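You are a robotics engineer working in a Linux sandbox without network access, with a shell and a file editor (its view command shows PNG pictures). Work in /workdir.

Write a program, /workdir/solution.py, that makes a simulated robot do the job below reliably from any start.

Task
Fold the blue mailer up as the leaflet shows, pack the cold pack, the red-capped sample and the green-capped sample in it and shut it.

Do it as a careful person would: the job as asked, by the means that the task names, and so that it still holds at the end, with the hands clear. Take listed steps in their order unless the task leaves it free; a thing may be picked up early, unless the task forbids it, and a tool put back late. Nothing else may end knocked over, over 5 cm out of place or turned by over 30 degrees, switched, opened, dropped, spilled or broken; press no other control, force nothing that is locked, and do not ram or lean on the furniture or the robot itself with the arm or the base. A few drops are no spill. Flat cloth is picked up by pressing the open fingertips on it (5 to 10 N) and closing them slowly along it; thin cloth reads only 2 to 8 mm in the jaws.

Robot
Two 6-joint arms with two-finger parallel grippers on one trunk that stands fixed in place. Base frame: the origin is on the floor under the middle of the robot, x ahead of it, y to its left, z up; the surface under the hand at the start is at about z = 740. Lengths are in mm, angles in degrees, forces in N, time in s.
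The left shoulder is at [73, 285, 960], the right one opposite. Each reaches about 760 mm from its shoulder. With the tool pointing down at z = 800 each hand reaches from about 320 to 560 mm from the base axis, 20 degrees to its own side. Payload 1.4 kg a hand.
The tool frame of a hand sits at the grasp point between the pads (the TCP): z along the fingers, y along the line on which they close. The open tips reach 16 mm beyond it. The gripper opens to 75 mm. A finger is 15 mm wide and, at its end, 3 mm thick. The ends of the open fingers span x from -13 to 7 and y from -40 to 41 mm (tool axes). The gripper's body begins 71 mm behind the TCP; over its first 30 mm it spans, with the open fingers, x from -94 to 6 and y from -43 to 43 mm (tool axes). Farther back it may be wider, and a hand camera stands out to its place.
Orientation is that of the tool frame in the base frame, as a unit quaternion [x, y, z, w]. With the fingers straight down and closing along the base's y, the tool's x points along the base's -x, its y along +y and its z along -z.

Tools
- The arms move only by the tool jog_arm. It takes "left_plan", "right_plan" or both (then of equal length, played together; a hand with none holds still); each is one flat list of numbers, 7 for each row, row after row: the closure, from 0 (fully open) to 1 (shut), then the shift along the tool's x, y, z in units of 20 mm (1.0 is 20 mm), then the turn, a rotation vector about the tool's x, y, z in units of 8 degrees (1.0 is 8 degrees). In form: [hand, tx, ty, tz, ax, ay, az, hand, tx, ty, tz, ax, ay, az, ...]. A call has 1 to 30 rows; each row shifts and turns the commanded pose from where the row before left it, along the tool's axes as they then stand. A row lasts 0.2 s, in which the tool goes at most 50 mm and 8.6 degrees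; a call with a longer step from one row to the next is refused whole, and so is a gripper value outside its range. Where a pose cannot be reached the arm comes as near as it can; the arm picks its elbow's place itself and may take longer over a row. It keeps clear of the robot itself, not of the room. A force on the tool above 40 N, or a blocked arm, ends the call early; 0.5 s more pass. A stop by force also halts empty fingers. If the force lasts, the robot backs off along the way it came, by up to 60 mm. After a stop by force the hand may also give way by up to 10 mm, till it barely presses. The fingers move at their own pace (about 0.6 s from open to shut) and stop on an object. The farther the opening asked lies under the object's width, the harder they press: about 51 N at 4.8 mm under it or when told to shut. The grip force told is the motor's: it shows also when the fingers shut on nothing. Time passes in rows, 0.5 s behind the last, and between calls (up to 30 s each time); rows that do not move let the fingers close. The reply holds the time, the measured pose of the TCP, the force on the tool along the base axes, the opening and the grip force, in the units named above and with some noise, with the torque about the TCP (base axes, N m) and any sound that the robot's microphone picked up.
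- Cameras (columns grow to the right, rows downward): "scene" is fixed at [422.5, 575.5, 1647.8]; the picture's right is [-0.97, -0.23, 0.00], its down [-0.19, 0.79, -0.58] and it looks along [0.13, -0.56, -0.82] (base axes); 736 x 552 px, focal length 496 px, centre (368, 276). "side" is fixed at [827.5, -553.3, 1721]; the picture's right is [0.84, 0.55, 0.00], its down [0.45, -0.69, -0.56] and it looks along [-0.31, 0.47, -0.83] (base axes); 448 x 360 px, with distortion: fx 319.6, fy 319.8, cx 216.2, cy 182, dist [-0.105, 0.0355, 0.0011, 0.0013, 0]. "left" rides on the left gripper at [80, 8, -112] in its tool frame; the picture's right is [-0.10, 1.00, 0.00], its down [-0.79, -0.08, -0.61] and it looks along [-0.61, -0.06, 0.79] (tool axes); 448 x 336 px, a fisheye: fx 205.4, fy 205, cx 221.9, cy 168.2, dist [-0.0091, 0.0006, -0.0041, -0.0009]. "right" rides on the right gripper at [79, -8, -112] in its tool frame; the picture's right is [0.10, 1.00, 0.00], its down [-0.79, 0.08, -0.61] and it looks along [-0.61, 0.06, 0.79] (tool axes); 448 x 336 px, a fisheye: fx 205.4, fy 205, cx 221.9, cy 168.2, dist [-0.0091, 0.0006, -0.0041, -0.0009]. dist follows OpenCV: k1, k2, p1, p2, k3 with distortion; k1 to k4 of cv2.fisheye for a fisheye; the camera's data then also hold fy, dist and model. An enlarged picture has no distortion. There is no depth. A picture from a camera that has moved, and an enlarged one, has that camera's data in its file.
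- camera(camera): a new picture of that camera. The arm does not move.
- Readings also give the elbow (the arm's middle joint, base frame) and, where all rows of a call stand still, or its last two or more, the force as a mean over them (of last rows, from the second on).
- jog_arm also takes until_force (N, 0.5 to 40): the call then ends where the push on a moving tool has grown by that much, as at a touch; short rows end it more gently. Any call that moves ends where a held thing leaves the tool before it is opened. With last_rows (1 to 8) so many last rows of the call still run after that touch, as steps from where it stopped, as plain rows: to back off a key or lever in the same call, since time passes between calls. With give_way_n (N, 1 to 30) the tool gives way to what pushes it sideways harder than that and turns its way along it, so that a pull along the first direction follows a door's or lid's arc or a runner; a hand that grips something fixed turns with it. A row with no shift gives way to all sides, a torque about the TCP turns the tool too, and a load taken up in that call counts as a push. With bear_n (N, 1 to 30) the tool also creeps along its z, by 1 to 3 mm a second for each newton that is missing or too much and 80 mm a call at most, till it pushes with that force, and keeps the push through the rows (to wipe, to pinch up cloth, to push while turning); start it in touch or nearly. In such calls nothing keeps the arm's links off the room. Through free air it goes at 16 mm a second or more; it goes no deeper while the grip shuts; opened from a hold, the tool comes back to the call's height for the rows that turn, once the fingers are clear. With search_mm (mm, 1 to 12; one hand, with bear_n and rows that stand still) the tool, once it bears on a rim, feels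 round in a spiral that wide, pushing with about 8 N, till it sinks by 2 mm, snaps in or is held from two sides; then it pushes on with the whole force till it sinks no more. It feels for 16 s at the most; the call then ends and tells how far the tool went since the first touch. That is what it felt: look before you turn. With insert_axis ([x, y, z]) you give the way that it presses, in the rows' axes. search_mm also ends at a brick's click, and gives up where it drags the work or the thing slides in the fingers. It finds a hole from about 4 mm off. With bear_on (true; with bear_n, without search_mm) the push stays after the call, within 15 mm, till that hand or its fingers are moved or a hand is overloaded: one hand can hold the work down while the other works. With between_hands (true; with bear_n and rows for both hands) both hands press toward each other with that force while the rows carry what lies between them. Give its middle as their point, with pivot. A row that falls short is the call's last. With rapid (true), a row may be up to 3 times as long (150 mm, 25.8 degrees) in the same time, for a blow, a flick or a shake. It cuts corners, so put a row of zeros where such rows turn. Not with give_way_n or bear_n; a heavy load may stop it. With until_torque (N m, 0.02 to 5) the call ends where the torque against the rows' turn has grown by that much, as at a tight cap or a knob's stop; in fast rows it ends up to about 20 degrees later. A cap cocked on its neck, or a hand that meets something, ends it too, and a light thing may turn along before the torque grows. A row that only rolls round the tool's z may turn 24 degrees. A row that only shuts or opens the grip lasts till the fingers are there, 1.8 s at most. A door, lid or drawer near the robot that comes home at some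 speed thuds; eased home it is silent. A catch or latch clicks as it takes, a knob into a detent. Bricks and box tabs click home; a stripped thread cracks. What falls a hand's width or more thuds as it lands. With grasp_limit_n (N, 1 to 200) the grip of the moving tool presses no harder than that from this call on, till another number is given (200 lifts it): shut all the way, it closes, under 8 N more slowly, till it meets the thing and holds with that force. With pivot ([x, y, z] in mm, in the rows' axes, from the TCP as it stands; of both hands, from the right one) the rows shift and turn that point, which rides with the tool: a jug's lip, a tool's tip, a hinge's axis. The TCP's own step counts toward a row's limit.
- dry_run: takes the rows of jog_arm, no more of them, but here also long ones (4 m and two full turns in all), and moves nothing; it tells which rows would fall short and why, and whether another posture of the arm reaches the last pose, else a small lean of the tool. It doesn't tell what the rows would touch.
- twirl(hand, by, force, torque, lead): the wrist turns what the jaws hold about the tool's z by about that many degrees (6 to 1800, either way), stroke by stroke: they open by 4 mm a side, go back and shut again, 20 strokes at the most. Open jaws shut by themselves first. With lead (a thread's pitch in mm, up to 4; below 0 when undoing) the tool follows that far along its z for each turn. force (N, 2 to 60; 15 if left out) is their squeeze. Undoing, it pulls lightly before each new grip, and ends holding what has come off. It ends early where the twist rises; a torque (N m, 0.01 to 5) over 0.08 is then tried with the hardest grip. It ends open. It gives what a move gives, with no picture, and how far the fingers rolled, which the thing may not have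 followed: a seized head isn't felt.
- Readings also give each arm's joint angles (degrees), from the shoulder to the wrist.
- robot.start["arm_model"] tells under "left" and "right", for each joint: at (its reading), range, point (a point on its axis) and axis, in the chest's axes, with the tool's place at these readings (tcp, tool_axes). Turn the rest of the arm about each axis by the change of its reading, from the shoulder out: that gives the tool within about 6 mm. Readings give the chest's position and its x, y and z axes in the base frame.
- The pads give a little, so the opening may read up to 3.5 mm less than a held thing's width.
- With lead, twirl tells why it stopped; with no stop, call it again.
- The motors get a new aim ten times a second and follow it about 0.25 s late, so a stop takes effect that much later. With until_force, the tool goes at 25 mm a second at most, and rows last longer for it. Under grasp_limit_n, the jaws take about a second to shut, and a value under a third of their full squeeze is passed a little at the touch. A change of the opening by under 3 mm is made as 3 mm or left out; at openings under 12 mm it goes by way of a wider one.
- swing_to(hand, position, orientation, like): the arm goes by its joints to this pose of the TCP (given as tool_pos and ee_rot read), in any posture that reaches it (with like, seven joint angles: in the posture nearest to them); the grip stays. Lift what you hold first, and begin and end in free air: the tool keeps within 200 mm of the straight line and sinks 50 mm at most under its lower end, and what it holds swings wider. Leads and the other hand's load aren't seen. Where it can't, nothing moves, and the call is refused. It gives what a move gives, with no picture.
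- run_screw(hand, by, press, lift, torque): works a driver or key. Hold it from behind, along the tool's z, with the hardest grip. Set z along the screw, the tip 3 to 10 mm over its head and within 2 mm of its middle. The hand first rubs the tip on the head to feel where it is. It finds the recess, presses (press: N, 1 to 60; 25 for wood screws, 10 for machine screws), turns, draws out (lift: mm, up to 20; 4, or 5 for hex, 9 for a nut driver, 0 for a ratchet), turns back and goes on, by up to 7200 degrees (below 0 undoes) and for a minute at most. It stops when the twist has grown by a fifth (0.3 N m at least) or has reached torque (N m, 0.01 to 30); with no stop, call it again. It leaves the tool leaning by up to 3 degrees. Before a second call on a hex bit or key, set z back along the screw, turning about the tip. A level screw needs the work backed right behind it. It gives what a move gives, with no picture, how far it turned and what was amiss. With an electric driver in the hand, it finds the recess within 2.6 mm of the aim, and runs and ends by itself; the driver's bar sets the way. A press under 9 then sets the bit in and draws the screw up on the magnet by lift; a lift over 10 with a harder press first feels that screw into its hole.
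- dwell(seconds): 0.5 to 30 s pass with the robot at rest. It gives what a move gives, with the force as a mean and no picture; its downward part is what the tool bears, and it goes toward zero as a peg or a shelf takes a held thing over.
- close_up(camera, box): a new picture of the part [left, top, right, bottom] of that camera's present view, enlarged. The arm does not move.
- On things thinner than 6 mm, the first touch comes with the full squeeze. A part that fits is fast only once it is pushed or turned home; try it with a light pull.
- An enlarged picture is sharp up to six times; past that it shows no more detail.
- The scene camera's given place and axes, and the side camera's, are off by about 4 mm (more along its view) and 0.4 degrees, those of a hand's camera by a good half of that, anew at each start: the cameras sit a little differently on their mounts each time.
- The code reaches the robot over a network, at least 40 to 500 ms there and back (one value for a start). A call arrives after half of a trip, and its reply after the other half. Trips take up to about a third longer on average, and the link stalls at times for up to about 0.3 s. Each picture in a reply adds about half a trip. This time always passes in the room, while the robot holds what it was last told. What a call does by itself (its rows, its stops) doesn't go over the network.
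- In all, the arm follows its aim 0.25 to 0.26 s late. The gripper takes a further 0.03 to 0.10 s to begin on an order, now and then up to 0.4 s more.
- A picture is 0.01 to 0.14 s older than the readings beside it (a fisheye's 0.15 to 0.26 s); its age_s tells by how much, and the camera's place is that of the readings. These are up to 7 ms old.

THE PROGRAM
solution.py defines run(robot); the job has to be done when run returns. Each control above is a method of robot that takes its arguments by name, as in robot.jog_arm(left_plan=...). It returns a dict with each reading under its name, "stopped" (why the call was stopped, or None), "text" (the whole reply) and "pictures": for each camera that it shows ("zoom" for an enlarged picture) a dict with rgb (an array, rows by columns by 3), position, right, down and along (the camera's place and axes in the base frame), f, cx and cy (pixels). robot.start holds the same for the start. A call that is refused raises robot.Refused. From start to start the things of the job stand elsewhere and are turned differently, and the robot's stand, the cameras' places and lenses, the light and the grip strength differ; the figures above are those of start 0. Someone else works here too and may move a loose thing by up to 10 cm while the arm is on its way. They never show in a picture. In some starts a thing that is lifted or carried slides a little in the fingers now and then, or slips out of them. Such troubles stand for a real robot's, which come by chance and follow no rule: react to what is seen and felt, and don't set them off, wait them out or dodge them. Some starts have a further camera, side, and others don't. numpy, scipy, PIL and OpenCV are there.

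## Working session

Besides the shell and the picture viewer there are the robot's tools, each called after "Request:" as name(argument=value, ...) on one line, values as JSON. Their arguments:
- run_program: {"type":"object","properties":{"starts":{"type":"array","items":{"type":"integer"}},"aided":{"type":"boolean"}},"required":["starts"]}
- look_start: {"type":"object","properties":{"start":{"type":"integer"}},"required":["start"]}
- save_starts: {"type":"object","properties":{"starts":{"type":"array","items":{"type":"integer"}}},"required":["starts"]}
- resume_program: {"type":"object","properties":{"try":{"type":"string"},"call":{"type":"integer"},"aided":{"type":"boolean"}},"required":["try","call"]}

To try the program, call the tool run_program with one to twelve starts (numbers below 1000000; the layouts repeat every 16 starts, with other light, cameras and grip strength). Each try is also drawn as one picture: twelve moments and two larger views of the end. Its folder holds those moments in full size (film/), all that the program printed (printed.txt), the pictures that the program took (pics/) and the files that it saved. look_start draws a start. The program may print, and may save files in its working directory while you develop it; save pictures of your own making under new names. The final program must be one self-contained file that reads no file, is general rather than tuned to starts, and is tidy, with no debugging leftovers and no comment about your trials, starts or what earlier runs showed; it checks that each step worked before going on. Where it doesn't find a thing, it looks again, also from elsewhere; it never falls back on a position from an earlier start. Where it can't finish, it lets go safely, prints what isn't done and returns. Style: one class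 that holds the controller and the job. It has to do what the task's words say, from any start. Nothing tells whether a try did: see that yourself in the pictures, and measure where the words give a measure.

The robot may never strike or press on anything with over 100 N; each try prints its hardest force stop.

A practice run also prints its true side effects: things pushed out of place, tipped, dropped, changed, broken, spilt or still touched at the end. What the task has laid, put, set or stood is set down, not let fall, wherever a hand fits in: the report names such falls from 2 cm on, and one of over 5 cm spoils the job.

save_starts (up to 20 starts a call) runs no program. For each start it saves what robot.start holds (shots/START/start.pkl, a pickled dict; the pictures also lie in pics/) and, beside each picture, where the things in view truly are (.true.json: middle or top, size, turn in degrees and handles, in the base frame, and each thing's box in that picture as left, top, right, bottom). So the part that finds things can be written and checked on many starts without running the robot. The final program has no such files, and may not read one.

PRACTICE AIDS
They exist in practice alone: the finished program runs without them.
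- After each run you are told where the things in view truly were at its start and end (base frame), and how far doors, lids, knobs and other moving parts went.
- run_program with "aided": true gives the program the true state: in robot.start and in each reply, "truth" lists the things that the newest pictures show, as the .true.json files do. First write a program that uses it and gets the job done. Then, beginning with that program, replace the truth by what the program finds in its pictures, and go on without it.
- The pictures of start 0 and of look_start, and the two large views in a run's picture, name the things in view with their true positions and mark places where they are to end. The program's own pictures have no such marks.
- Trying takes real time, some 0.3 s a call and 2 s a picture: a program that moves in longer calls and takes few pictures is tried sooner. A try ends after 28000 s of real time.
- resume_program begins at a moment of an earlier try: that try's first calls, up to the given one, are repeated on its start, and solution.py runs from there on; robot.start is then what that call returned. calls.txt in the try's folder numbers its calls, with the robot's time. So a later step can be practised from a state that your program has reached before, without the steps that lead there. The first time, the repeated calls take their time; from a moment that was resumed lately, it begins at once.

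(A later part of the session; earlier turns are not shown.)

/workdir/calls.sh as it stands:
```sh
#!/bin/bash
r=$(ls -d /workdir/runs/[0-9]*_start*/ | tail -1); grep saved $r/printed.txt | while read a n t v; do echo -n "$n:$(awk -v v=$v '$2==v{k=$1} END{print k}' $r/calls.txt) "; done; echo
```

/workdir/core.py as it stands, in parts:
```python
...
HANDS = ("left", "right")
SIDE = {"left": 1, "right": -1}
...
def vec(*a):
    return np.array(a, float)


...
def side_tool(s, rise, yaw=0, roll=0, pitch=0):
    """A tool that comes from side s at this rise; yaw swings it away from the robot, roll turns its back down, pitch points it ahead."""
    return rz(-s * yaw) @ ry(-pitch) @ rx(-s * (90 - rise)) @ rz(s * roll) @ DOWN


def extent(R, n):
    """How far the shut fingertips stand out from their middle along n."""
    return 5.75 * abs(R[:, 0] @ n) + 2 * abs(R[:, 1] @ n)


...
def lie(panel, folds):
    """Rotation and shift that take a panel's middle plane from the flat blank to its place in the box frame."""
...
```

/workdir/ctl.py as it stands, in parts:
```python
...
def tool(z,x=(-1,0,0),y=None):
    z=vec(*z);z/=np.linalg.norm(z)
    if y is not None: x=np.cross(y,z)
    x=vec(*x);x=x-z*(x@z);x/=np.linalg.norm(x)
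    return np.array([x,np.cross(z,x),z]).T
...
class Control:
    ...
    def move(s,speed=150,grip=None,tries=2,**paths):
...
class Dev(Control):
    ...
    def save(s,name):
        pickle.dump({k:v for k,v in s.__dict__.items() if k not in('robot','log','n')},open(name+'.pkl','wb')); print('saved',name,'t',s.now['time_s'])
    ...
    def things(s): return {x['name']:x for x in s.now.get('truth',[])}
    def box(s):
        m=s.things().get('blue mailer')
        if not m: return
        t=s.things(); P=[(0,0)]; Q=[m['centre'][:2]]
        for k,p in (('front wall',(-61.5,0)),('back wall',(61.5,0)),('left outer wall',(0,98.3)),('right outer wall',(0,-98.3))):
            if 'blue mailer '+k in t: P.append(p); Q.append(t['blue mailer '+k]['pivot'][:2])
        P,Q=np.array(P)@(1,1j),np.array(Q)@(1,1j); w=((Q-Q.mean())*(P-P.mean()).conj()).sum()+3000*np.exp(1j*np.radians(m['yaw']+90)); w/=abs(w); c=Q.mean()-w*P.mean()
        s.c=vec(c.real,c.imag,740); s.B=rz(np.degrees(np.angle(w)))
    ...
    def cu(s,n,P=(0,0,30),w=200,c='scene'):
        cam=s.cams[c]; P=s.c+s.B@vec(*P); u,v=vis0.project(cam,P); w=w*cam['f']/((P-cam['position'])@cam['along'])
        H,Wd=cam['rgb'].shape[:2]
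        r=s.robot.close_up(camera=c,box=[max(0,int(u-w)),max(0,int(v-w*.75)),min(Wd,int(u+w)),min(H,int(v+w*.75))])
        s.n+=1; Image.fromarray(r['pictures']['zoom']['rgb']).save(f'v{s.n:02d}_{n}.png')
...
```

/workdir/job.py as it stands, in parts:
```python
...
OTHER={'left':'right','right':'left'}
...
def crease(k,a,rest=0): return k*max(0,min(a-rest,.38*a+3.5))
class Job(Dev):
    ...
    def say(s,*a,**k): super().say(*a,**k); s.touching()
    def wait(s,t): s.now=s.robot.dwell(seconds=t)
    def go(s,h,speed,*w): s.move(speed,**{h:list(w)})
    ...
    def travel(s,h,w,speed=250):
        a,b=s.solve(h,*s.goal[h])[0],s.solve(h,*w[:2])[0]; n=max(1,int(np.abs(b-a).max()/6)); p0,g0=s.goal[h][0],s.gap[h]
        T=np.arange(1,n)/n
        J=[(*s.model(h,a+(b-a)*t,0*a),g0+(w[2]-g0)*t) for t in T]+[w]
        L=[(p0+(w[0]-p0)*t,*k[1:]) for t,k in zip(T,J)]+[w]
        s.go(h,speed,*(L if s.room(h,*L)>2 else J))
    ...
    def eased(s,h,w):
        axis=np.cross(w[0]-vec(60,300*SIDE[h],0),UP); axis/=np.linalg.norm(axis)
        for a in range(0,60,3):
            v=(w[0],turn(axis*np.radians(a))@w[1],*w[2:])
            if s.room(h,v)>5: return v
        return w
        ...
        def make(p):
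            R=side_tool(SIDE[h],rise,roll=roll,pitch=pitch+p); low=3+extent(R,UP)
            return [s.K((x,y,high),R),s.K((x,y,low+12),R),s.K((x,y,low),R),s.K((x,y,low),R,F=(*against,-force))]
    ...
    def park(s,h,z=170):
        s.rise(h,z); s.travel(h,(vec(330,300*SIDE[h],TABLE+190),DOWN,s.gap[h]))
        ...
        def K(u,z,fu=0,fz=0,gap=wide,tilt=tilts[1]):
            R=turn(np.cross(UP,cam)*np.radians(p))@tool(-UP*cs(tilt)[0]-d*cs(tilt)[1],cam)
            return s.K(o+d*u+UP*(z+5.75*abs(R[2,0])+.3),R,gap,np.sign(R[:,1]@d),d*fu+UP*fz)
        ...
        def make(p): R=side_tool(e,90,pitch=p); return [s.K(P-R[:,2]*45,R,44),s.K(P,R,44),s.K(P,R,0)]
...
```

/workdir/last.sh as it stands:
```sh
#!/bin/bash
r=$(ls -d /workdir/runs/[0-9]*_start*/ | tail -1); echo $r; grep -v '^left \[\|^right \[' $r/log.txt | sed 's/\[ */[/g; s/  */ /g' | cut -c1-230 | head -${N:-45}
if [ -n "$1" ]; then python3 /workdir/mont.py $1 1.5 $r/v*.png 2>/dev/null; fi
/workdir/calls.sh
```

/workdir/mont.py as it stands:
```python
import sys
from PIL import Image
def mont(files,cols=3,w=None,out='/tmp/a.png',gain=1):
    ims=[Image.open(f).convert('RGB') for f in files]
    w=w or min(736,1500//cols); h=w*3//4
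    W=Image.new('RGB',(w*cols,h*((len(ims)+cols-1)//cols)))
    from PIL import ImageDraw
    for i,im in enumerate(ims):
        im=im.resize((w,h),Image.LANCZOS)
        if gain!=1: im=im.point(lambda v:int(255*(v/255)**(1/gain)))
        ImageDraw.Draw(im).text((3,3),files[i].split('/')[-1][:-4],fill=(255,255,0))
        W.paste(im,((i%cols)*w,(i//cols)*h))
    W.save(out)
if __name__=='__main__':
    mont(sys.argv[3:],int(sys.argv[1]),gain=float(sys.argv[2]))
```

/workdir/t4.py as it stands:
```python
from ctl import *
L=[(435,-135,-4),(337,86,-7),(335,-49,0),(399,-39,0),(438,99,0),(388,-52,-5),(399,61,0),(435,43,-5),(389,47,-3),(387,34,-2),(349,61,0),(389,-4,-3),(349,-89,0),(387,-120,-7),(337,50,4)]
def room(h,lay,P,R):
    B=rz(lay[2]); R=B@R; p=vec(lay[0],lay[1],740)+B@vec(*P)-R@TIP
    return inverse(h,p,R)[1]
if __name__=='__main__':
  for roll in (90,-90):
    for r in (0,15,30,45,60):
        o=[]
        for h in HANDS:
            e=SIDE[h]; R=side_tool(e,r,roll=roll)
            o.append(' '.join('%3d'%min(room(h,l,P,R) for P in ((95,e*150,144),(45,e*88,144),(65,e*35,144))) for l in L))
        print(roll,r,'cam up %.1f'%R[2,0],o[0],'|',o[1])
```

View /tmp/a.png

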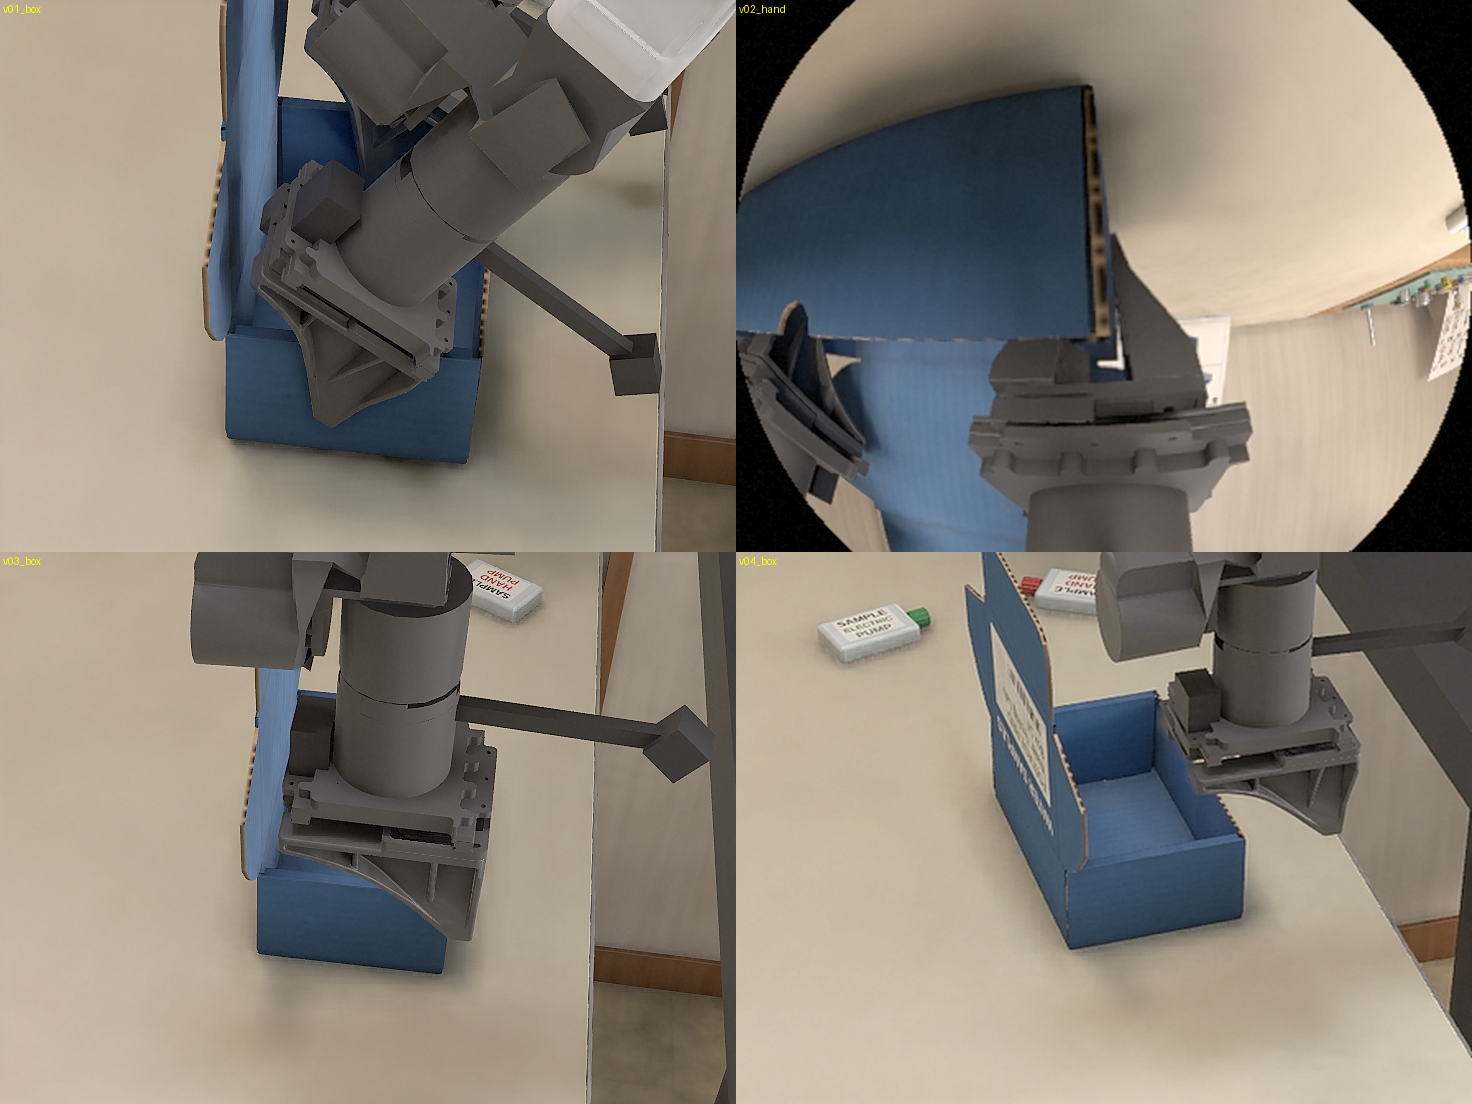

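```bash
cd /workdir; cat runs/068_start6/calls.txt | tail -12 | cut -c1-150
```

```text
231 520.1 s jog_arm
232 524.1 s jog_arm
233 524.2 s close_up
234 524.8 s camera
235 526.3 s jog_arm
236 528.4 s jog_arm
237 530.2 s jog_arm
238 533.1 s jog_arm
239 534.9 s jog_arm
240 537.3 s jog_arm
241 537.5 s close_up
242 538.0 s close_up
```

```bash
cd /workdir && python3 - <<'E'
import json
t=json.load(open('shots/6/pics/000_scene.true.json'))
t=t if isinstance(t,list) else t.get('things',t)
for x in t:
    if 'ear' not in x['name'] and 'wall' not in x['name']: print(x)
E
ls shots/6/pics
```

```text
{'name': 'blue mailer', 'centre': [399.0, 61.0, 741.0], 'size': [196.0, 123.0, 3.0], 'yaw': -90.0, 'tilt': 0, 'foot_top_z': [740.0, 743.0], 'box': [373, 235, 442, 304]}
{'name': 'cold pack', 'centre': [406.0, 515.0, 748.0], 'size': [90.0, 52.0, 16.0], 'yaw': 102.0, 'tilt': 0, 'foot_top_z': [740.0, 756.0], 'box': [352, 435, 388, 494]}
{'name': 'blue mailer inside', 'top': [403.0, 61.0, 743.0], 'size': [152.0, 96.0], 'yaw': -90.0}
{'name': 'red-capped sample', 'centre': [334.0, -288.0, 748.0], 'size': [88.0, 46.0, 17.0], 'yaw': -31.0, 'tilt': 0, 'foot_top_z': [740.0, 757.0], 'box': [434, 168, 451, 178]}
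{'name': 'green-capped sample', 'centre': [502.0, -273.0, 748.0], 'size': [88.0, 46.0, 17.0], 'yaw': -165.0, 'tilt': 0, 'foot_top_z': [740.0, 757.0], 'box': [367, 167, 402, 182]}
000_left.json
000_left.png
000_left.true.json
000_right.json
000_right.png
000_right.true.json
000_scene.json
000_scene.png
000_scene.true.json
000_side.json
000_side.png
000_side.true.json
```

```bash
cd /workdir
cat > t6.py <<'E'
from t4 import *
import geo
def cs(a): return np.cos(np.radians(a)),np.sin(np.radians(a))
def wing(e,lam,w,p=35,u=40,v=48):
    Q,t=lie(('wing',e),{'back':89,'lid':lam,('wing',e):w})
    R=tool(Q@vec(-cs(p)[0],-e*cs(p)[1],0),Q@vec(0,e,0))
    return t+Q@vec(255.5-u,e*(88+v),0),R
def show(tag,f,L=L):
    print(tag,' | '.join(' '.join('%3d'%max(-99,min(room(h,l,P,R) for P,R in f(SIDE[h]))) for l in L) for h in HANDS))
if __name__=='__main__':
  for p in (30,35,45):
    show(f'{p} start',lambda e:[wing(e,0,0,p)])
    show(f'{p} fold ',lambda e:[wing(e,0,w,p) for w in (30,60,96)])
    for lam in (35,45): show(f'{p} lid{lam}',lambda e:[wing(e,lam,96,p)])
    print([ (x,[int(room('left',(x,y,0),*wing(1,45,96,p))) for y in (-100,-50,0,50,100)]) for x in (420,450,480,510,540)])
    print([ (x,[int(min(room('left',(x,y,0),*wing(1,0,w,p)) for w in(0,30,60,96))) for y in (-100,-50,0,50,100)]) for x in (420,450,480,510,540)])
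E
python3 t6.py
```

```text
30 start -21  22  38  28  13  25  23  11  22  24  28  25  37  21  34 |  15  45  31  24  20  30  29  28  34  32  36  31  26  25  34
30 fold   25  44  44  44  40  45  46  40  46  47  49  48  40  38  47 |  41  36  48  47  34  51  42  40  42  44  43  48  47  47  46
30 lid35  38   3  29  37  19  37  18  25  18  21  13  28  29  38  18 |  15  24  14  22  36  21  35  35  32  33  30  30   7  10  33
30 lid45  31  -5  19  28  11  29  10  17  10  13   4  20  19  30  11 |   7  14   6  14  29  14  27  26  23  24  20  23   0   2  23
[(420, [27, 30, 25, 15, 7]), (450, [30, 34, 29, 20, 13]), (480, [33, 37, 31, 23, 16]), (510, [36, 40, 32, 26, 20]), (540, [39, 42, 35, 28, 23])]
[(420, [25, 25, 23, 20, 16]), (450, [13, 17, 17, 14, 11]), (480, [-65, -13, 6, 5, 1]), (510, [-174, -123, -89, -73, -76]), (540, [-290, -238, -205, -189, -192])]
35 start   7  20  41  32  13  27  23  12  23  25  29  27  41  26  35 |  15  50  31  26  25  31  33  32  37  36  40  34  26  25  36
35 fold   35  45  49  50  45  52  51  45  51  53  44  54  44  44  41 |  45  39  43  53  41  50  48  46  48  50  48  53  43  46  51
35 lid35  34   0  24  32  15  34  15  22  15  17   9  25  24  33  15 |  11  19  11  19  32  18  31  30  27  29  25  27   4   6  28
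35 lid45  28 -25  14  24  -2  22   2   3   1   6   3  14  14  27   9 |  -7   9   5   8  25  12  23  22  18  20  15  21  -6  -4  19
[(420, [23, 27, 17, 5, -5]), (450, [27, 27, 17, 7, -1]), (480, [30, 27, 18, 10, 3]), (510, [33, 28, 20, 13, 7]), (540, [36, 30, 23, 17, 11])]
[(420, [30, 28, 26, 21, 16]), (450, [22, 22, 19, 16, 10]), (480, [-27, 7, 10, 7, 1]), (510, [-136, -93, -68, -62, -73]), (540, [-252, -209, -184, -177, -189])]
45 start  25  16  45  38  11  33  23  11  22  26  29  30  47  35  36 |  12  50  32  27  36  33  40  41  45  42  45  38  22  24  42
45 fold   50  34  42  52  49  54  43  50  43  43  33  47  50  54  30 |  47  45  32  44  54  39  53  53  50  48  46  44  32  35  44
45 lid35  27  -8  14  24   4  27  10  10   9  13   4  20  14  26  10 |   1   9   6  14  25  13  23  22  18  20  16  22  -1   1  19
45 lid45   7 -69  -7  -9 -34 -11 -34 -25 -34 -30 -42 -21   0   0 -30 | -41 -19 -39 -28   4 -28  -5  -2  -5  -9  -5 -17 -55 -49 -13
[(420, [3, -6, -16, -27, -39]), (450, [5, -3, -12, -21, -31]), (480, [7, 0, -8, -16, -24]), (510, [10, 2, -4, -11, -17]), (540, [13, 6, 0, -6, -11])]
[(420, [40, 35, 29, 22, 14]), (450, [33, 29, 24, 17, 9]), (480, [15, 21, 16, 9, 0]), (510, [-63, -38, -31, -43, -73]), (540, [-178, -153, -147, -159, -188])]
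```

```bash
cd /workdir && cat >> job.py <<'E'
    def item(s,name):
        t=s.things()[name]; return vec(*t['centre'][:2],TABLE),t['yaw']
    def pack(s,h,P,yaw,width,y,tilt,pitch=27):
        lean=ry(-pitch)@DOWN; grip=vec(-7,0,4+extent(lean,UP))
        def take(a,z,gap): return P+rz(a)@grip+UP*z,rz(a)@lean,gap
        a=max((yaw+k for k in (-360,-180,0,180,360)),key=lambda a:s.room(h,take(a,0,0),take(a,90,0)))
        s.travel(h,take(a,70,min(75,width+22))); s.go(h,100,take(a,10,s.gap[h])); s.go(h,40,take(a,0,s.gap[h])); s.say('at',[h])
        s.move(40,15,**{h:[take(a,0,0)]}); s.wait(.5); s.say(f"gap {s.now[h+'_finger_gap']} {s.now[h+'_finger_force']}",[h])
        s.go(h,100,take(a,40,0)); s.go(h,150,s.eased(h,take(a,110,0)))
        def put(y,z,t=0,gap=0):
            Q=rx(t); return s.K(vec(4,y,3+z+width/2*abs(Q[2,1]))+Q@grip,Q@lean,gap)
        e=SIDE[h]; s.travel(h,put(e*170,105)); s.go(h,150,put(y*.7,100)); s.go(h,100,put(y*.7,25)); s.say('in',[h])
        s.go(h,40,put(y,6,tilt),put(y,-.5,tilt)); s.say(f"down {s.now[h+'_finger_gap']}",[h])
        gap=s.now[h+'_finger_gap']+5; s.go(h,40,put(y,-.5,tilt,gap)); s.wait(.5); s.say(f"open {s.now[h+'_finger_gap']}",[h])
        s.go(h,60,put(y-tilt*.3,20,tilt,gap)); s.go(h,150,put(y*.7,50,0,gap),put(y*.7,100,0,gap),put(e*200,120,0,gap)); s.items()
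    def items(s):
        for k,t in s.things().items():
            if 'mailer' not in k: print('  ',k,s.B.T@(vec(*t['centre'])-s.c),t['yaw'],t.get('tilt'),file=s.log,flush=True)
    def wing(s,h,lam,w,gap=0,back=0,F=(0,0,0),p=33,u=40,v=48):
        e=SIDE[h]; Q,t=lie(('wing',e),{'back':89,'lid':lam,('wing',e):w})
        R=tool(Q@vec(-cs(p)[0],-e*cs(p)[1],0),Q@vec(0,e,0))
        return s.K(t+Q@vec(255.5-u,e*(88+v),0)-R[:,2]*back,R,gap,0,F)
E
cat > solution.py <<'E'
import sys; sys.path.insert(0,'/workdir')
from job import *
def run(robot):
    s=Job(robot,load='/workdir/runs/068_start6/i.pkl'); K=s.K
    try:
        s.pack('left',vec(406,515,740),102,52,49.5,8); s.park('left'); s.box()
        s.pack('right',vec(334,-288,740),-31,46,-53,-8); s.box()
        s.pack('right',vec(502,-273,740),-165,46,-3,0); s.park('right'); s.box()
        s.save('j'); s.cu('box',w=200,c='side'); s.cu('box',w=200)
    except Trouble as e: print(e)
E
```

```text
(no output)
```

Request:
resume_program(try="068_start6", call=240, aided=true)

```text
start 6: the program ran to its end; ended at 625 s after 51 calls; force stops 0; side effects: none; picture: runs/069_start6/film.png
truly, at the start (base frame, mm): blue mailer middle [399.0, 61.0, 741.0], turned -90.0 degrees; cold pack middle [406.0, 515.0, 748.0], turned 102.0 degrees; blue mailer inside top [403.0, 61.0, 743.0], turned -90.0 degrees; red-capped sample middle [334.0, -288.0, 748.0], turned -31.0 degrees; green-capped sample middle [502.0, -273.0, 748.0], turned -165.0 degrees; blue mailer left front ear middle [302.0, 184.0, 741.0], turned to -0.0 degrees (shut 90.0, open 0.0); blue mailer right front ear middle [302.0, -62.0, 741.0], turned to -0.0 degrees (shut 90.0, open 0.0); blue mailer front wall middle [301.0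, 61.0, 741.0], turned to 0.0 degrees (shut 90.0, open 0.0); blue mailer left outer wall middle [399.0, 196.0, 741.0], turned to 0.0 degrees (shut 90.0, open 0.0); blue mailer left wall top middle [399.0, 236.0, 741.0], turned to 0.0 degrees (shut 90.0, open 0.0); blue mailer right outer wall middle [399.0, -74.0, 741.0], turned to 0.0 degrees (shut 90.0, open 0.0); blue mailer right wall top middle [399.0, -114.0, 741.0], turned to 0.0 degrees (shut 90.0, open 0.0); blue mailer left inner wall middle [399.0, 275.0, 741.0], turned to 0.0 degrees (shut 90.0, open 0.0); blue mailer right inner wall middle [399.0, -153.0, 741.0], turned to 0.0 degrees (shut 90.0, open 0.0); blue mailer left back ear middle [496.0, 184.0, 741.0], turned to 0.0 degrees (shut 90.0, open 0.0); blue mailer back wall middle [497.0, 61.0, 741.0], turned to -0.0 degrees (shut 90.0, open 0.0)
truly, at the end (base frame, mm): blue mailer middle [399.0, 66.0, 741.0], turned -88.0 degrees; cold pack middle [405.0, 115.0, 751.0], turned 1.0 degrees; blue mailer inside top [403.0, 67.0, 743.0], turned -88.0 degrees; red-capped sample middle [406.0, 14.0, 751.0], turned 2.0 degrees; green-capped sample middle [402.0, 62.0, 751.0], turned -178.0 degrees; blue mailer left lid wing middle [458.0, 183.0, 875.0], turned to 0.0 degrees (shut 90.0, open 0.0); blue mailer left wall top middle [395.0, 162.0, 814.0], turned to 91.0 degrees (shut 90.0, open 0.0); blue mailer left front ear middle [361.0, 160.0, 777.0], turned to 89.5 degrees (shut 90.0, open 0.0); blue mailer left outer wall middle [395.0, 165.0, 778.0], turned to 89.6 degrees (shut 90.0, open 0.0); blue mailer left inner wall middle [395.0, 158.0, 778.0], turned to 88.5 degrees (shut 90.0, open 0.0); blue mailer left back ear middle [429.0, 163.0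, 777.0], turned to 89.5 degrees (shut 90.0, open 0.0); blue mailer tuck flap middle [465.0, 69.0, 967.0], turned to -0.0 degrees (shut 90.0, open 0.0); blue mailer lid middle [463.0, 69.0, 874.0], turned to -0.6 degrees (shut 90.0, open 0.0); blue mailer front wall middle [337.0, 64.0, 778.0], turned to 89.1 degrees (shut 90.0, open 0.0); blue mailer right lid wing middle [466.0, -46.0, 875.0], turned to 0.8 degrees (shut 90.0, open 0.0); blue mailer right wall top middle [402.0, -29.0, 815.0], turned to 87.2 degrees (shut 90.0, open 0.0)
truly, parts that move: blue mailer left front ear turns from 90 (shut) to 0 (open) degrees: -0 at the start, -0 to 90 on the way, 89.5 at the end; blue mailer right front ear turns from 90 (shut) to 0 (open) degrees: -0 at the start, -0 to 89.6 on the way, 89.5 at the end; blue mailer front wall turns from 90 (shut) to 0 (open) degrees: 0 at the start, 0 to 89.1 on the way, 89.1 at the end; blue mailer left outer wall turns from 90 (shut) to 0 (open) degrees: 0 at the start, 0 to 90.3 on the way, 89.6 at the end; blue mailer left wall top turns from 90 (shut) to 0 (open) degrees: 0 at the start, 0 to 98.2 on the way, 91 at the end; blue mailer right outer wall turns from 90 (shut) to 0 (open) degrees: 0 at the start, 0 to 90 on the way, 89.6 at the end; blue mailer right wall top turns from 90 (shut) to 0 (open) degrees: 0 at the start, 0 to 89 on the way, 87.2 at the end; blue mailer left inner wall turns from 90 (shut) to 0 (open) degrees: 0 at the start, 0 to 99.8 on the way, 88.5 at the end
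saved j t 624.5
```

```bash
cd /workdir && ./last.sh 2
```

```text
/workdir/runs/069_start6/
546 at l[18.8 435.9 6.6] e[0.6 -2.8 -0. ] F[-0.3 1.6 -3.1] box[399 69 741] 1 t0
550 gap 51.8 15.5 l[18.5 436.7 5.6] e[0.3 -2. -1. ] F[-0.5 1.1 -1.9] box[399 69 741] 1 t0
560 in l[-4. 35.4 34.4] e[-1. 0.7 -0.2] F[1.1 -0.3 -2.6] box[399 69 741] 1 t0
562 down 51.8 l[-1.7 47.5 13.4] e[1.3 -1.1 0.8] F[0.5 0.1 -0.6] box[399 69 741] 1 t0
 near left {'inner+/fing': 5}
564 open 57.0 l[-1.5 47.9 13.7] e[1.5 -0.7 1. ] F[0.7 0.1 -2.1] box[399 69 741] 1 t0
 near left {'top+/fing': 3, 'inner+/fing': 3}
 cold pack [7.8 46.7 11. ] 1.0 0
 red-capped sample [-73.5 -355.6 8. ] -31.0 0
 green-capped sample [94.8 -344.5 8. ] -165.0 0
576 at r[-83.2 -351.7 4.7] e[-3.8 0. -1.9] F[2. -0.5 -5.8] box[399 69 741] 1 t0
580 gap 45.9 11.6 r[-83.1 -352. 4. ] e[-3.7 -0.2 -2.6] F[0.9 -0.3 -2.9] box[399 69 741] 1 t0
589 in r[-7.6 -39.9 32.2] e[-4.6 -2.9 -2.5] F[0.7 0.2 -1.2] box[399 69 741] 1 t0
590 down 45.9 r[-5.5 -54.2 10.8] e[-2.4 -2.2 -1.5] F[0.3 0. 0.2] box[399 68 741] 2 t0
 near right {'front ear-/fing': 5, 'top-/fing': 2}
592 open 50.7 r[-5.6 -54.2 10.7] e[-2.5 -2.2 -1.6] F[0.3 0. 0.3] box[399 66 741] 2 t0
 near right {'front ear-/fing': 3, 'outer-/fing': 4, 'top-/fing': 0, 'inner-/fing': 0}
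 cold pack [6.7 45.7 11. ] 1.0 0
 red-capped sample [4.4 -54.3 11. ] 2.0 0
 green-capped sample [94.8 -344.5 8. ] -165.0 0
601 at r[82.9 -346.6 6.1] e[-1.5 -2.3 -0.5] F[1.9 0.8 -4.6] box[399 66 741] 2 t0
605 gap 45.9 11.2 r[81.9 -346.3 3.7] e[-2.4 -2. -2.9] F[0.8 0.5 -2.3] box[399 66 741] 2 t0
613 in r[-6.4 -3.7 30.8] e[-3.4 -1.7 -3.9] F[1. 0.4 -1.7] box[399 66 741] 2 t0
614 down 45.9 r[-5.7 -5. 19.8] e[-2.7 -2.1 10.7] F[2.7 1.9 -7.5] box[399 66 741] 2 t0
617 open 50.7 r[-4.3 -3.6 20.1] e[-1.3 -0.6 11. ] F[2.7 1.9 -7.9] box[399 66 741] 2 t0
 cold pack [8.1 48.4 11. ] 1.0 0
 red-capped sample [5.5 -52.6 11. ] 2.0 0
 green-capped sample [3.2 -4.4 11. ] -178.0 0
j:289 
```

```bash
cd /workdir && python3 - <<'E'
s=open('job.py').read()
s=s[:s.index("    def wing(")]+'''    def wing(s,h,lam,w,gap=0,back=0,load=0,p=33,u=45,v=48):
        e=SIDE[h]; folds={'back':89,'lid':lam,('wing',e):w}; Q,t=lie(('wing',e),folds); L=lie('lid',folds)[0]
        R=tool(Q@vec(-cs(p)[0],-e*cs(p)[1],0),Q@vec(0,e,0))
        return s.K(t+Q@vec(255.5-u,e*(88+v),0)-R[:,2]*back,R,gap,0,load*L@vec(-3,0,crease(7,lam)/160),load*L[:,0]*e*crease(6,w))
    def both(s,speed,make,grip=None): s.move(speed,grip,**{h:make(h) for h in HANDS})
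    def wings(s,lam=42):
        for h in HANDS: s.travel(h,s.wing(h,0,0,30,60))
        s.both(60,lambda h:[s.wing(h,0,0,30)]); s.both(40,lambda h:[s.wing(h,0,0)],30); s.wait(.5); s.say(f"pinched {s.now['left_finger_gap']} {s.now['right_finger_gap']}")
        s.c,s.B=vec(435,0,TABLE),np.eye(3); s.both(40,lambda h:[s.wing(h,0,0)]); s.say('dragged'); s.box()
        for a,b in((0,50),(50,98)): s.both(40,lambda h:[s.wing(h,0,w,load=1) for w in np.linspace(a,b,8)]); s.say('folded')
        s.cu('w',(0,0,100),c='side')
        for a,b in((0,25),(25,lam)): s.both(40,lambda h:[s.wing(h,l,98,load=1) for l in np.linspace(a,b,5)]); s.say('lid')
        s.cu('w',(0,0,100),c='side')
        s.both(40,lambda h:[s.wing(h,lam,92)]); s.both(40,lambda h:[s.wing(h,lam,92,14)]*3); s.say('open'); s.both(60,lambda h:[s.wing(h,lam,92,14,45)]); s.box(); s.say('out')
'''
open('job.py','w').write(s)
E
cat > solution.py <<'E'
import sys; sys.path.insert(0,'/workdir')
from job import *
def run(robot):
    s=Job(robot,load='/workdir/runs/069_start6/j.pkl'); K=s.K
    try:
        s.wings(); s.save('k'); s.cu('box',(0,0,100),c='side'); s.cu('box',(0,0,100))
    except Trouble as e: print(e)
E
```

```text
(no output)
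```

Request:
resume_program(try="069_start6", call=289, aided=true)

```text
start 6: the program ran to its end; ended at 664 s after 17 calls; force stops 0; side effects: none; picture: runs/070_start6/film.png
truly, at the start (base frame, mm): blue mailer middle [399.0, 61.0, 741.0], turned -90.0 degrees; cold pack middle [406.0, 515.0, 748.0], turned 102.0 degrees; blue mailer inside top [403.0, 61.0, 743.0], turned -90.0 degrees; red-capped sample middle [334.0, -288.0, 748.0], turned -31.0 degrees; green-capped sample middle [502.0, -273.0, 748.0], turned -165.0 degrees; blue mailer left front ear middle [302.0, 184.0, 741.0], turned to -0.0 degrees (shut 90.0, open 0.0); blue mailer right front ear middle [302.0, -62.0, 741.0], turned to -0.0 degrees (shut 90.0, open 0.0); blue mailer front wall middle [301.0, 61.0, 741.0], turned to 0.0 degrees (shut 90.0, open 0.0); blue mailer left outer wall middle [399.0, 196.0, 741.0], turned to 0.0 degrees (shut 90.0, open 0.0); blue mailer left wall top middle [399.0, 236.0, 741.0], turned to 0.0 degrees (shut 90.0, open 0.0); blue mailer right outer wall middle [399.0, -74.0, 741.0], turned to 0.0 degrees (shut 90.0, open 0.0); blue mailer right wall top middle [399.0, -114.0, 741.0], turned to 0.0 degrees (shut 90.0, open 0.0); blue mailer left inner wall middle [399.0, 275.0, 741.0], turned to 0.0 degrees (shut 90.0, open 0.0); blue mailer right inner wall middle [399.0, -153.0, 741.0], turned to 0.0 degrees (shut 90.0, open 0.0); blue mailer left back ear middle [496.0, 184.0, 741.0], turned to 0.0 degrees (shut 90.0, open 0.0); blue mailer back wall middle [497.0, 61.0, 741.0], turned to -0.0 degrees (shut 90.0, open 0.0)
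truly, at the end (base frame, mm): blue mailer middle [436.0, 0.0, 741.0], turned -91.0 degrees; cold pack middle [444.0, 48.0, 751.0], turned -2.0 degrees; blue mailer inside top [440.0, 0.0, 743.0], turned -91.0 degrees; red-capped sample middle [440.0, -53.0, 751.0], turned -1.0 degrees; green-capped sample middle [438.0, -4.0, 751.0], turned 179.0 degrees; blue mailer right wall top middle [434.0, -96.0, 815.0], turned to 87.0 degrees (shut 90.0, open 0.0); blue mailer left wall top middle [437.0, 95.0, 814.0], turned to 90.9 degrees (shut 90.0, open 0.0); blue mailer right front ear middle [400.0, -95.0, 777.0], turned to 89.5 degrees (shut 90.0, open 0.0); blue mailer right lid wing middle [452.0, -95.0, 865.0], turned to 73.5 degrees (shut 90.0, open 0.0); blue mailer left lid wing middle [459.0, 102.0, 866.0], turned to 56.1 degrees (shut 90.0, open 0.0); blue mailer right inner wall middle [434.0, -92.0, 779.0], turned to 92.4 degrees (shut 90.0, open 0.0); blue mailer right outer wall middle [434.0, -99.0, 778.0], turned to 89.6 degrees (shut 90.0, open 0.0); blue mailer left outer wall middle [437.0, 98.0, 778.0], turned to 89.6 degrees (shut 90.0, open 0.0); blue mailer front wall middle [374.0, 1.0, 778.0], turned to 89.4 degrees (shut 90.0, open 0.0); blue mailer lid middle [479.0, -1.0, 872.0], turned to 15.4 degrees (shut 90.0, open 0.0); blue mailer tuck flap middle [453.0, -1.0, 961.0], turned to -0.0 degrees (shut 90.0, open 0.0)
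truly, parts that move: blue mailer left front ear turns from 90 (shut) to 0 (open) degrees: -0 at the start, -0 to -0 on the way, -0 at the end; blue mailer right front ear turns from 90 (shut) to 0 (open) degrees: -0 at the start, -0 to 89.6 on the way, 89.5 at the end; blue mailer front wall turns from 90 (shut) to 0 (open) degrees: 0 at the start, 0 to 89.4 on the way, 89.4 at the end; blue mailer left outer wall turns from 90 (shut) to 0 (open) degrees: 0 at the start, 0 to 89.6 on the way, 89.6 at the end; blue mailer left wall top turns from 90 (shut) to 0 (open) degrees: 0 at the start, 0 to 91 on the way, 90.9 at the end; blue mailer right outer wall turns from 90 (shut) to 0 (open) degrees: 0 at the start, 0 to 89.6 on the way, 89.6 at the end; blue mailer right wall top turns from 90 (shut) to 0 (open) degrees: 0 at the start, 0 to 87.2 on the way, 87 at the end; blue mailer left inner wall turns from 90 (shut) to 0 (open) degrees: 0 at the start, 0 to 88.6 on the way, 88.6 at the end
saved k t 663.3
```

```bash
cd /workdir && ./last.sh 2
```

```text
/workdir/runs/070_start6/
643 pinched 2.2 2.2 l[64.4 134.1 148.4] e[0.3 -1.8 -2.1] F[-0.1 -0.5 -1.4] r[61.6 -137.2 146.9] e[-2.5 -1.3 -3.6] F[0.3 0.8 -2.5] box[397 67 742] 1 t0
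646 dragged l[64.6 135.2 149.9] e[0.5 -0.8 -0.6] F[-0.8 0.4 -0.5] r[63.5 -136.4 148. ] e[-0.6 -0.4 -2.5] F[-0.2 -0.4 1.7] box[435 2 742] 0 t1
650 folded l[26.2 118.2 149.2] e[-1.2 -0.7 -1.9] F[0.2 0.4 -2.6] r[25.6 -120.8 147.1] e[-1.7 -1.9 -4. ] F[-0.1 -0.1 -2.3] lw=49 rw=50 box[434 2 742] 0 t0
654 folded l[15.4 80.6 148.4] e[-1.2 -0.7 -2.9] F[-0.1 0.6 -2.7] r[14.3 -81.3 146.9] e[-2.2 0. -4.4] F[-0.8 -0.8 -0.7] lw=98 rw=98 box[434 2 741] 0 t0
 near left {'tuck/fing': 4}
 near right {'tuck/fing': 5}
657 lid l[-13.5 80.4 122.7] e[-1.9 -0.9 -1.9] F[0.8 0.4 -0.6] r[-15.2 -82.5 120. ] e[-3.7 -1.2 -4.6] F[-0.1 -0.5 0.5] lid=22 box[433 2 742] 0 t0
659 lid l[-21.3 81.1 98.8] e[1.7 -0.3 -1.9] F[-2.6 0.9 1.1] r[-24.5 -83.2 95.1] e[-1.6 -1.9 -5.6] F[-1.1 -0.6 1.2] lid=40 box[436 1 741] -1 t0
662 open l[-22.2 84.4 102.8] e[1.1 -1.9 2.4] F[3.2 -0.7 -2. ] r[-26.5 -89. 97.1] e[-3.2 -2.6 -3.2] F[2.4 0.6 -0.4] lid=15 lw=56 rw=74 box[436 0 741] -1 t0
663 out l[-66.6 85. 117.1] e[1.9 -2.3 4.3] F[-0.8 0.2 -1.2] r[-66.2 -84. 113.8] e[0.3 -0.3 1. ] F[-3.8 -1. 1.3] box[436 0 741] -1 t0
k:304 
```

```bash
cd /workdir && python3 - <<'E'
s=open('job.py').read()
s=s[:s.index("    def wing(")]+'''    def wing(s,h,lam,w,gap=0,back=0,load=0,share=.5,p=33,u=45,v=48):
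        e=SIDE[h]; folds={'back':89,'lid':lam,('wing',e):w}; Q,t=lie(('wing',e),folds); L=lie('lid',folds)[0]
        R=tool(Q@vec(-cs(p)[0],-e*cs(p)[1],0),Q@vec(0,e,0)); P=t+Q@vec(255.5-u,e*(88+v),0)
        return s.K(P-R[:,2]*back,R,gap,0,-UP*load*share*crease(12,lam)/max(40,62-P[0]),load*L[:,0]*e*crease(6,w))
    def both(s,speed,make,grip=None): s.move(speed,grip,**{h:make(h) for h in HANDS})
    def wings(s,lam=42):
        for h in HANDS: s.travel(h,s.wing(h,0,0,30,60))
        s.both(60,lambda h:[s.wing(h,0,0,30)]); s.both(40,lambda h:[s.wing(h,0,0)],30); s.wait(.5); s.say(f"pinched {s.now['left_finger_gap']} {s.now['right_finger_gap']}")
        s.c,s.B=vec(435,0,TABLE),np.eye(3); s.both(40,lambda h:[s.wing(h,0,0)]); s.box()
        s.both(40,lambda h:[s.wing(h,0,w,load=1) for w in np.linspace(0,98,15)]); s.say('folded')
        s.both(40,lambda h:[s.wing(h,l,98,load=1) for l in np.linspace(0,lam,9)]); s.say('lid'); s.box()
    def unwing(s,h,lam):
        s.go(h,40,s.wing(h,lam,91),*[s.wing(h,lam,91,14)]*3); s.go(h,60,s.wing(h,lam,91,14,45)); p,R=s.goal[h]; s.go(h,150,(p+s.B@vec(0,SIDE[h]*80,15),R,14))
    def on_lid(s,h,lam,l,y,force=0,clear=0,rise=45,yaw=15):
        Q,t=lie('lid',{'back':89,'lid':lam}); R=side_tool(SIDE[h],rise,yaw); n=-Q[:,2]
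        return s.K(t+Q@vec(134.5+l,y,0)+n*(1.5+clear+extent(R,n)),R,0,0,-force*(n+UP)/np.linalg.norm(n+UP))
    def set_lid(s,h,lam=42,l=55):
        o=OTHER[h]; e=SIDE[h]; s.go(o,40,s.wing(o,lam,96,load=1,share=1)); s.unwing(h,lam); s.say('one off')
        s.travel(h,s.on_lid(h,lam,l,e*150,0,40)); s.go(h,150,s.on_lid(h,lam,l,e*25,0,25)); s.move(40,**{h:[s.on_lid(h,lam,l,e*25),s.on_lid(h,lam,l,e*25,5)]}); s.say('on lid')
        s.unwing(o,lam); s.say('other off'); s.box()
        s.go(h,40,*[s.on_lid(h,a,l,e*25,np.interp(a,(lam,89),(5,9))) for a in np.linspace(lam,89,8)]); s.wait(6); s.say('down',[h]); s.cu('w',(0,0,80),c='side')
        s.go(h,40,*[s.on_lid(h,a,l,e*25,np.interp(a,(55,89),(0,6))) for a in np.linspace(89,40,8)]); s.say('up',[h]); s.box()
'''
open('job.py','w').write(s)
E
cat > solution.py <<'E'
import sys; sys.path.insert(0,'/workdir')
from job import *
def run(robot):
    s=Job(robot,load='/workdir/runs/069_start6/j.pkl'); K=s.K
    try:
        s.wings(); s.save('k'); s.set_lid('right'); s.save('l'); s.cu('box',(0,0,100),c='side')
    except Trouble as e: print(e)
E
```

```text
(no output)
```

Request:
resume_program(try="069_start6", call=289, aided=true)

```text
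start 6: the program ran to its end; ended at 663 s after 12 calls; force stops 0; side effects: lab box left dust is still touched; picture: runs/071_start6/film.png
truly, at the start (base frame, mm): blue mailer middle [399.0, 61.0, 741.0], turned -90.0 degrees; cold pack middle [406.0, 515.0, 748.0], turned 102.0 degrees; blue mailer inside top [403.0, 61.0, 743.0], turned -90.0 degrees; red-capped sample middle [334.0, -288.0, 748.0], turned -31.0 degrees; green-capped sample middle [502.0, -273.0, 748.0], turned -165.0 degrees; blue mailer left front ear middle [302.0, 184.0, 741.0], turned to -0.0 degrees (shut 90.0, open 0.0); blue mailer right front ear middle [302.0, -62.0, 741.0], turned to -0.0 degrees (shut 90.0, open 0.0); blue mailer front wall middle [301.0, 61.0, 741.0], turned to 0.0 degrees (shut 90.0, open 0.0); blue mailer left outer wall middle [399.0, 196.0, 741.0], turned to 0.0 degrees (shut 90.0, open 0.0); blue mailer left wall top middle [399.0, 236.0, 741.0], turned to 0.0 degrees (shut 90.0, open 0.0); blue mailer right outer wall middle [399.0, -74.0, 741.0], turned to 0.0 degrees (shut 90.0, open 0.0); blue mailer right wall top middle [399.0, -114.0, 741.0], turned to 0.0 degrees (shut 90.0, open 0.0); blue mailer left inner wall middle [399.0, 275.0, 741.0], turned to 0.0 degrees (shut 90.0, open 0.0); blue mailer right inner wall middle [399.0, -153.0, 741.0], turned to 0.0 degrees (shut 90.0, open 0.0); blue mailer left back ear middle [496.0, 184.0, 741.0], turned to 0.0 degrees (shut 90.0, open 0.0); blue mailer back wall middle [497.0, 61.0, 741.0], turned to -0.0 degrees (shut 90.0, open 0.0)
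truly, at the end (base frame, mm): blue mailer middle [435.0, 1.0, 741.0], turned -91.0 degrees; cold pack middle [443.0, 50.0, 751.0], turned -2.0 degrees; blue mailer inside top [439.0, 1.0, 743.0], turned -91.0 degrees; red-capped sample middle [439.0, -51.0, 751.0], turned -1.0 degrees; green-capped sample middle [437.0, -3.0, 751.0], turned 179.0 degrees; blue mailer left lid wing middle [437.0, 85.0, 843.0], turned to 96.0 degrees (shut 90.0, open 0.0); blue mailer left wall top middle [437.0, 97.0, 814.0], turned to 90.9 degrees (shut 90.0, open 0.0); blue mailer left inner wall middle [437.0, 93.0, 778.0], turned to 88.6 degrees (shut 90.0, open 0.0); blue mailer left outer wall middle [437.0, 100.0, 778.0], turned to 89.6 degrees (shut 90.0, open 0.0); blue mailer lid middle [456.0, 1.0, 860.0], turned to 39.4 degrees (shut 90.0, open 0.0); blue mailer front wall middle [373.0, 3.0, 778.0], turned to 89.4 degrees (shut 90.0, open 0.0); blue mailer tuck flap middle [396.0, 2.0, 931.0], turned to -0.0 degrees (shut 90.0, open 0.0); blue mailer right lid wing middle [434.0, -86.0, 842.0], turned to 88.2 degrees (shut 90.0, open 0.0); blue mailer right wall top middle [433.0, -94.0, 815.0], turned to 87.0 degrees (shut 90.0, open 0.0); blue mailer right front ear middle [399.0, -93.0, 777.0], turned to 89.5 degrees (shut 90.0, open 0.0); blue mailer right outer wall middle [433.0, -97.0, 778.0], turned to 89.6 degrees (shut 90.0, open 0.0)
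truly, parts that move: blue mailer left front ear turns from 90 (shut) to 0 (open) degrees: -0 at the start, -0 to -0 on the way, -0 at the end; blue mailer right front ear turns from 90 (shut) to 0 (open) degrees: -0 at the start, -0 to 89.6 on the way, 89.5 at the end; blue mailer front wall turns from 90 (shut) to 0 (open) degrees: 0 at the start, 0 to 89.4 on the way, 89.4 at the end; blue mailer left outer wall turns from 90 (shut) to 0 (open) degrees: 0 at the start, 0 to 89.6 on the way, 89.6 at the end; blue mailer left wall top turns from 90 (shut) to 0 (open) degrees: 0 at the start, 0 to 91 on the way, 90.9 at the end; blue mailer right outer wall turns from 90 (shut) to 0 (open) degrees: 0 at the start, 0 to 89.6 on the way, 89.6 at the end; blue mailer right wall top turns from 90 (shut) to 0 (open) degrees: 0 at the start, 0 to 87.2 on the way, 87 at the end; blue mailer left inner wall turns from 90 (shut) to 0 (open) degrees: 0 at the start, 0 to 88.6 on the way, 88.6 at the end
saved k t 656.9
right hand out of reach -42 [ 493.7 -149.8  886.4] [  2.6  75.8 -76.  102.7  47.5 -13.4]
```

```bash
cd /workdir && ./last.sh 2
```

```text
/workdir/runs/071_start6/
642 pinched 2.2 2.2 l[64.9 134.6 149. ] e[0.9 -1.4 -1.5] F[-0.2 -0.5 -1.3] r[62.2 -137.5 147.7] e[-1.8 -1.6 -2.7] F[0.2 0.9 -2.6] box[397 67 741] 1 t0
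652 folded l[17.3 80.9 149.9] e[0.7 -0.4 -1.4] F[-0.3 0.6 0.8] r[14.6 -81.3 148.8] e[-1.9 0. -2.5] F[-0.2 -0.7 1.6] lw=98 rw=97 box[433 3 742] -1 t0
 near left {'tuck/fing': 3}
 near right {'tuck/fing': 4}
657 lid l[-22.6 80.6 99.8] e[0.4 -0.8 -0.9] F[-0.9 0.4 0.7] r[-24.2 -82.1 96.3] e[-1.2 -0.7 -4.4] F[-2.3 -0.7 2.1] lid=39 box[435 1 742] -1 t0
663 one off l[-24.6 83.2 99.3] e[-1.5 0.2 -1.2] F[4.3 -0.4 -4.4] r[-66.6 -167.9 128.7] e[-0.1 -1.1 0.9] F[-1.9 0. 2.1] lw=96 rw=88 box[435 1 741] -1 t0
k:297 
```

```bash
cd /workdir && cat > t7.py <<'E'
from t4 import *
for x in (410,435):
  for r in (35,45,55):
    print(x,r,[[int(room('right',(x,0,0),P,side_tool(-1,r,pitch=p))) for P in((58,-130,146),(45,-25,135),(25,-25,117),(64,-10,80),(5,-25,77))] for p in (0,10,20,30)])
E
python3 t7.py
```

```text
410 35 [[33, 36, 36, 36, 36], [33, 38, 39, 39, 39], [34, 41, 42, 42, 42], [34, 44, 45, 45, 45]]
410 45 [[31, 45, 46, 46, 46], [44, 49, 49, 49, 50], [45, 52, 53, 53, 53], [46, 56, 56, 56, 49]]
410 55 [[27, 37, 45, 40, 55], [42, 52, 59, 56, 60], [56, 63, 64, 64, 61], [58, 66, 59, 68, 51]]
435 35 [[28, 35, 35, 36, 36], [33, 38, 38, 38, 39], [34, 41, 41, 41, 42], [34, 43, 44, 44, 45]]
435 45 [[25, 41, 45, 36, 46], [42, 48, 49, 49, 49], [45, 52, 52, 52, 53], [46, 55, 56, 55, 56]]
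435 55 [[21, 31, 40, 27, 51], [38, 48, 55, 46, 59], [55, 63, 63, 60, 64], [58, 67, 66, 67, 58]]
```

```bash
cd /workdir && sed -i 's/clear=0,rise=45,yaw=15):/clear=0,rise=45,pitch=10):/; s/R=side_tool(SIDE\[h\],rise,yaw); n=-Q/R=side_tool(SIDE[h],rise,pitch=pitch); n=-Q/' job.py && cat > solution.py <<'E'
import sys; sys.path.insert(0,'/workdir')
from job import *
def run(robot):
    s=Job(robot,load='/workdir/runs/071_start6/k.pkl'); K=s.K
    try:
        s.set_lid('right'); s.save('l'); s.cu('box',(0,0,100),c='side')
    except Trouble as e: print(e)
E
```

```text
(no output)
```

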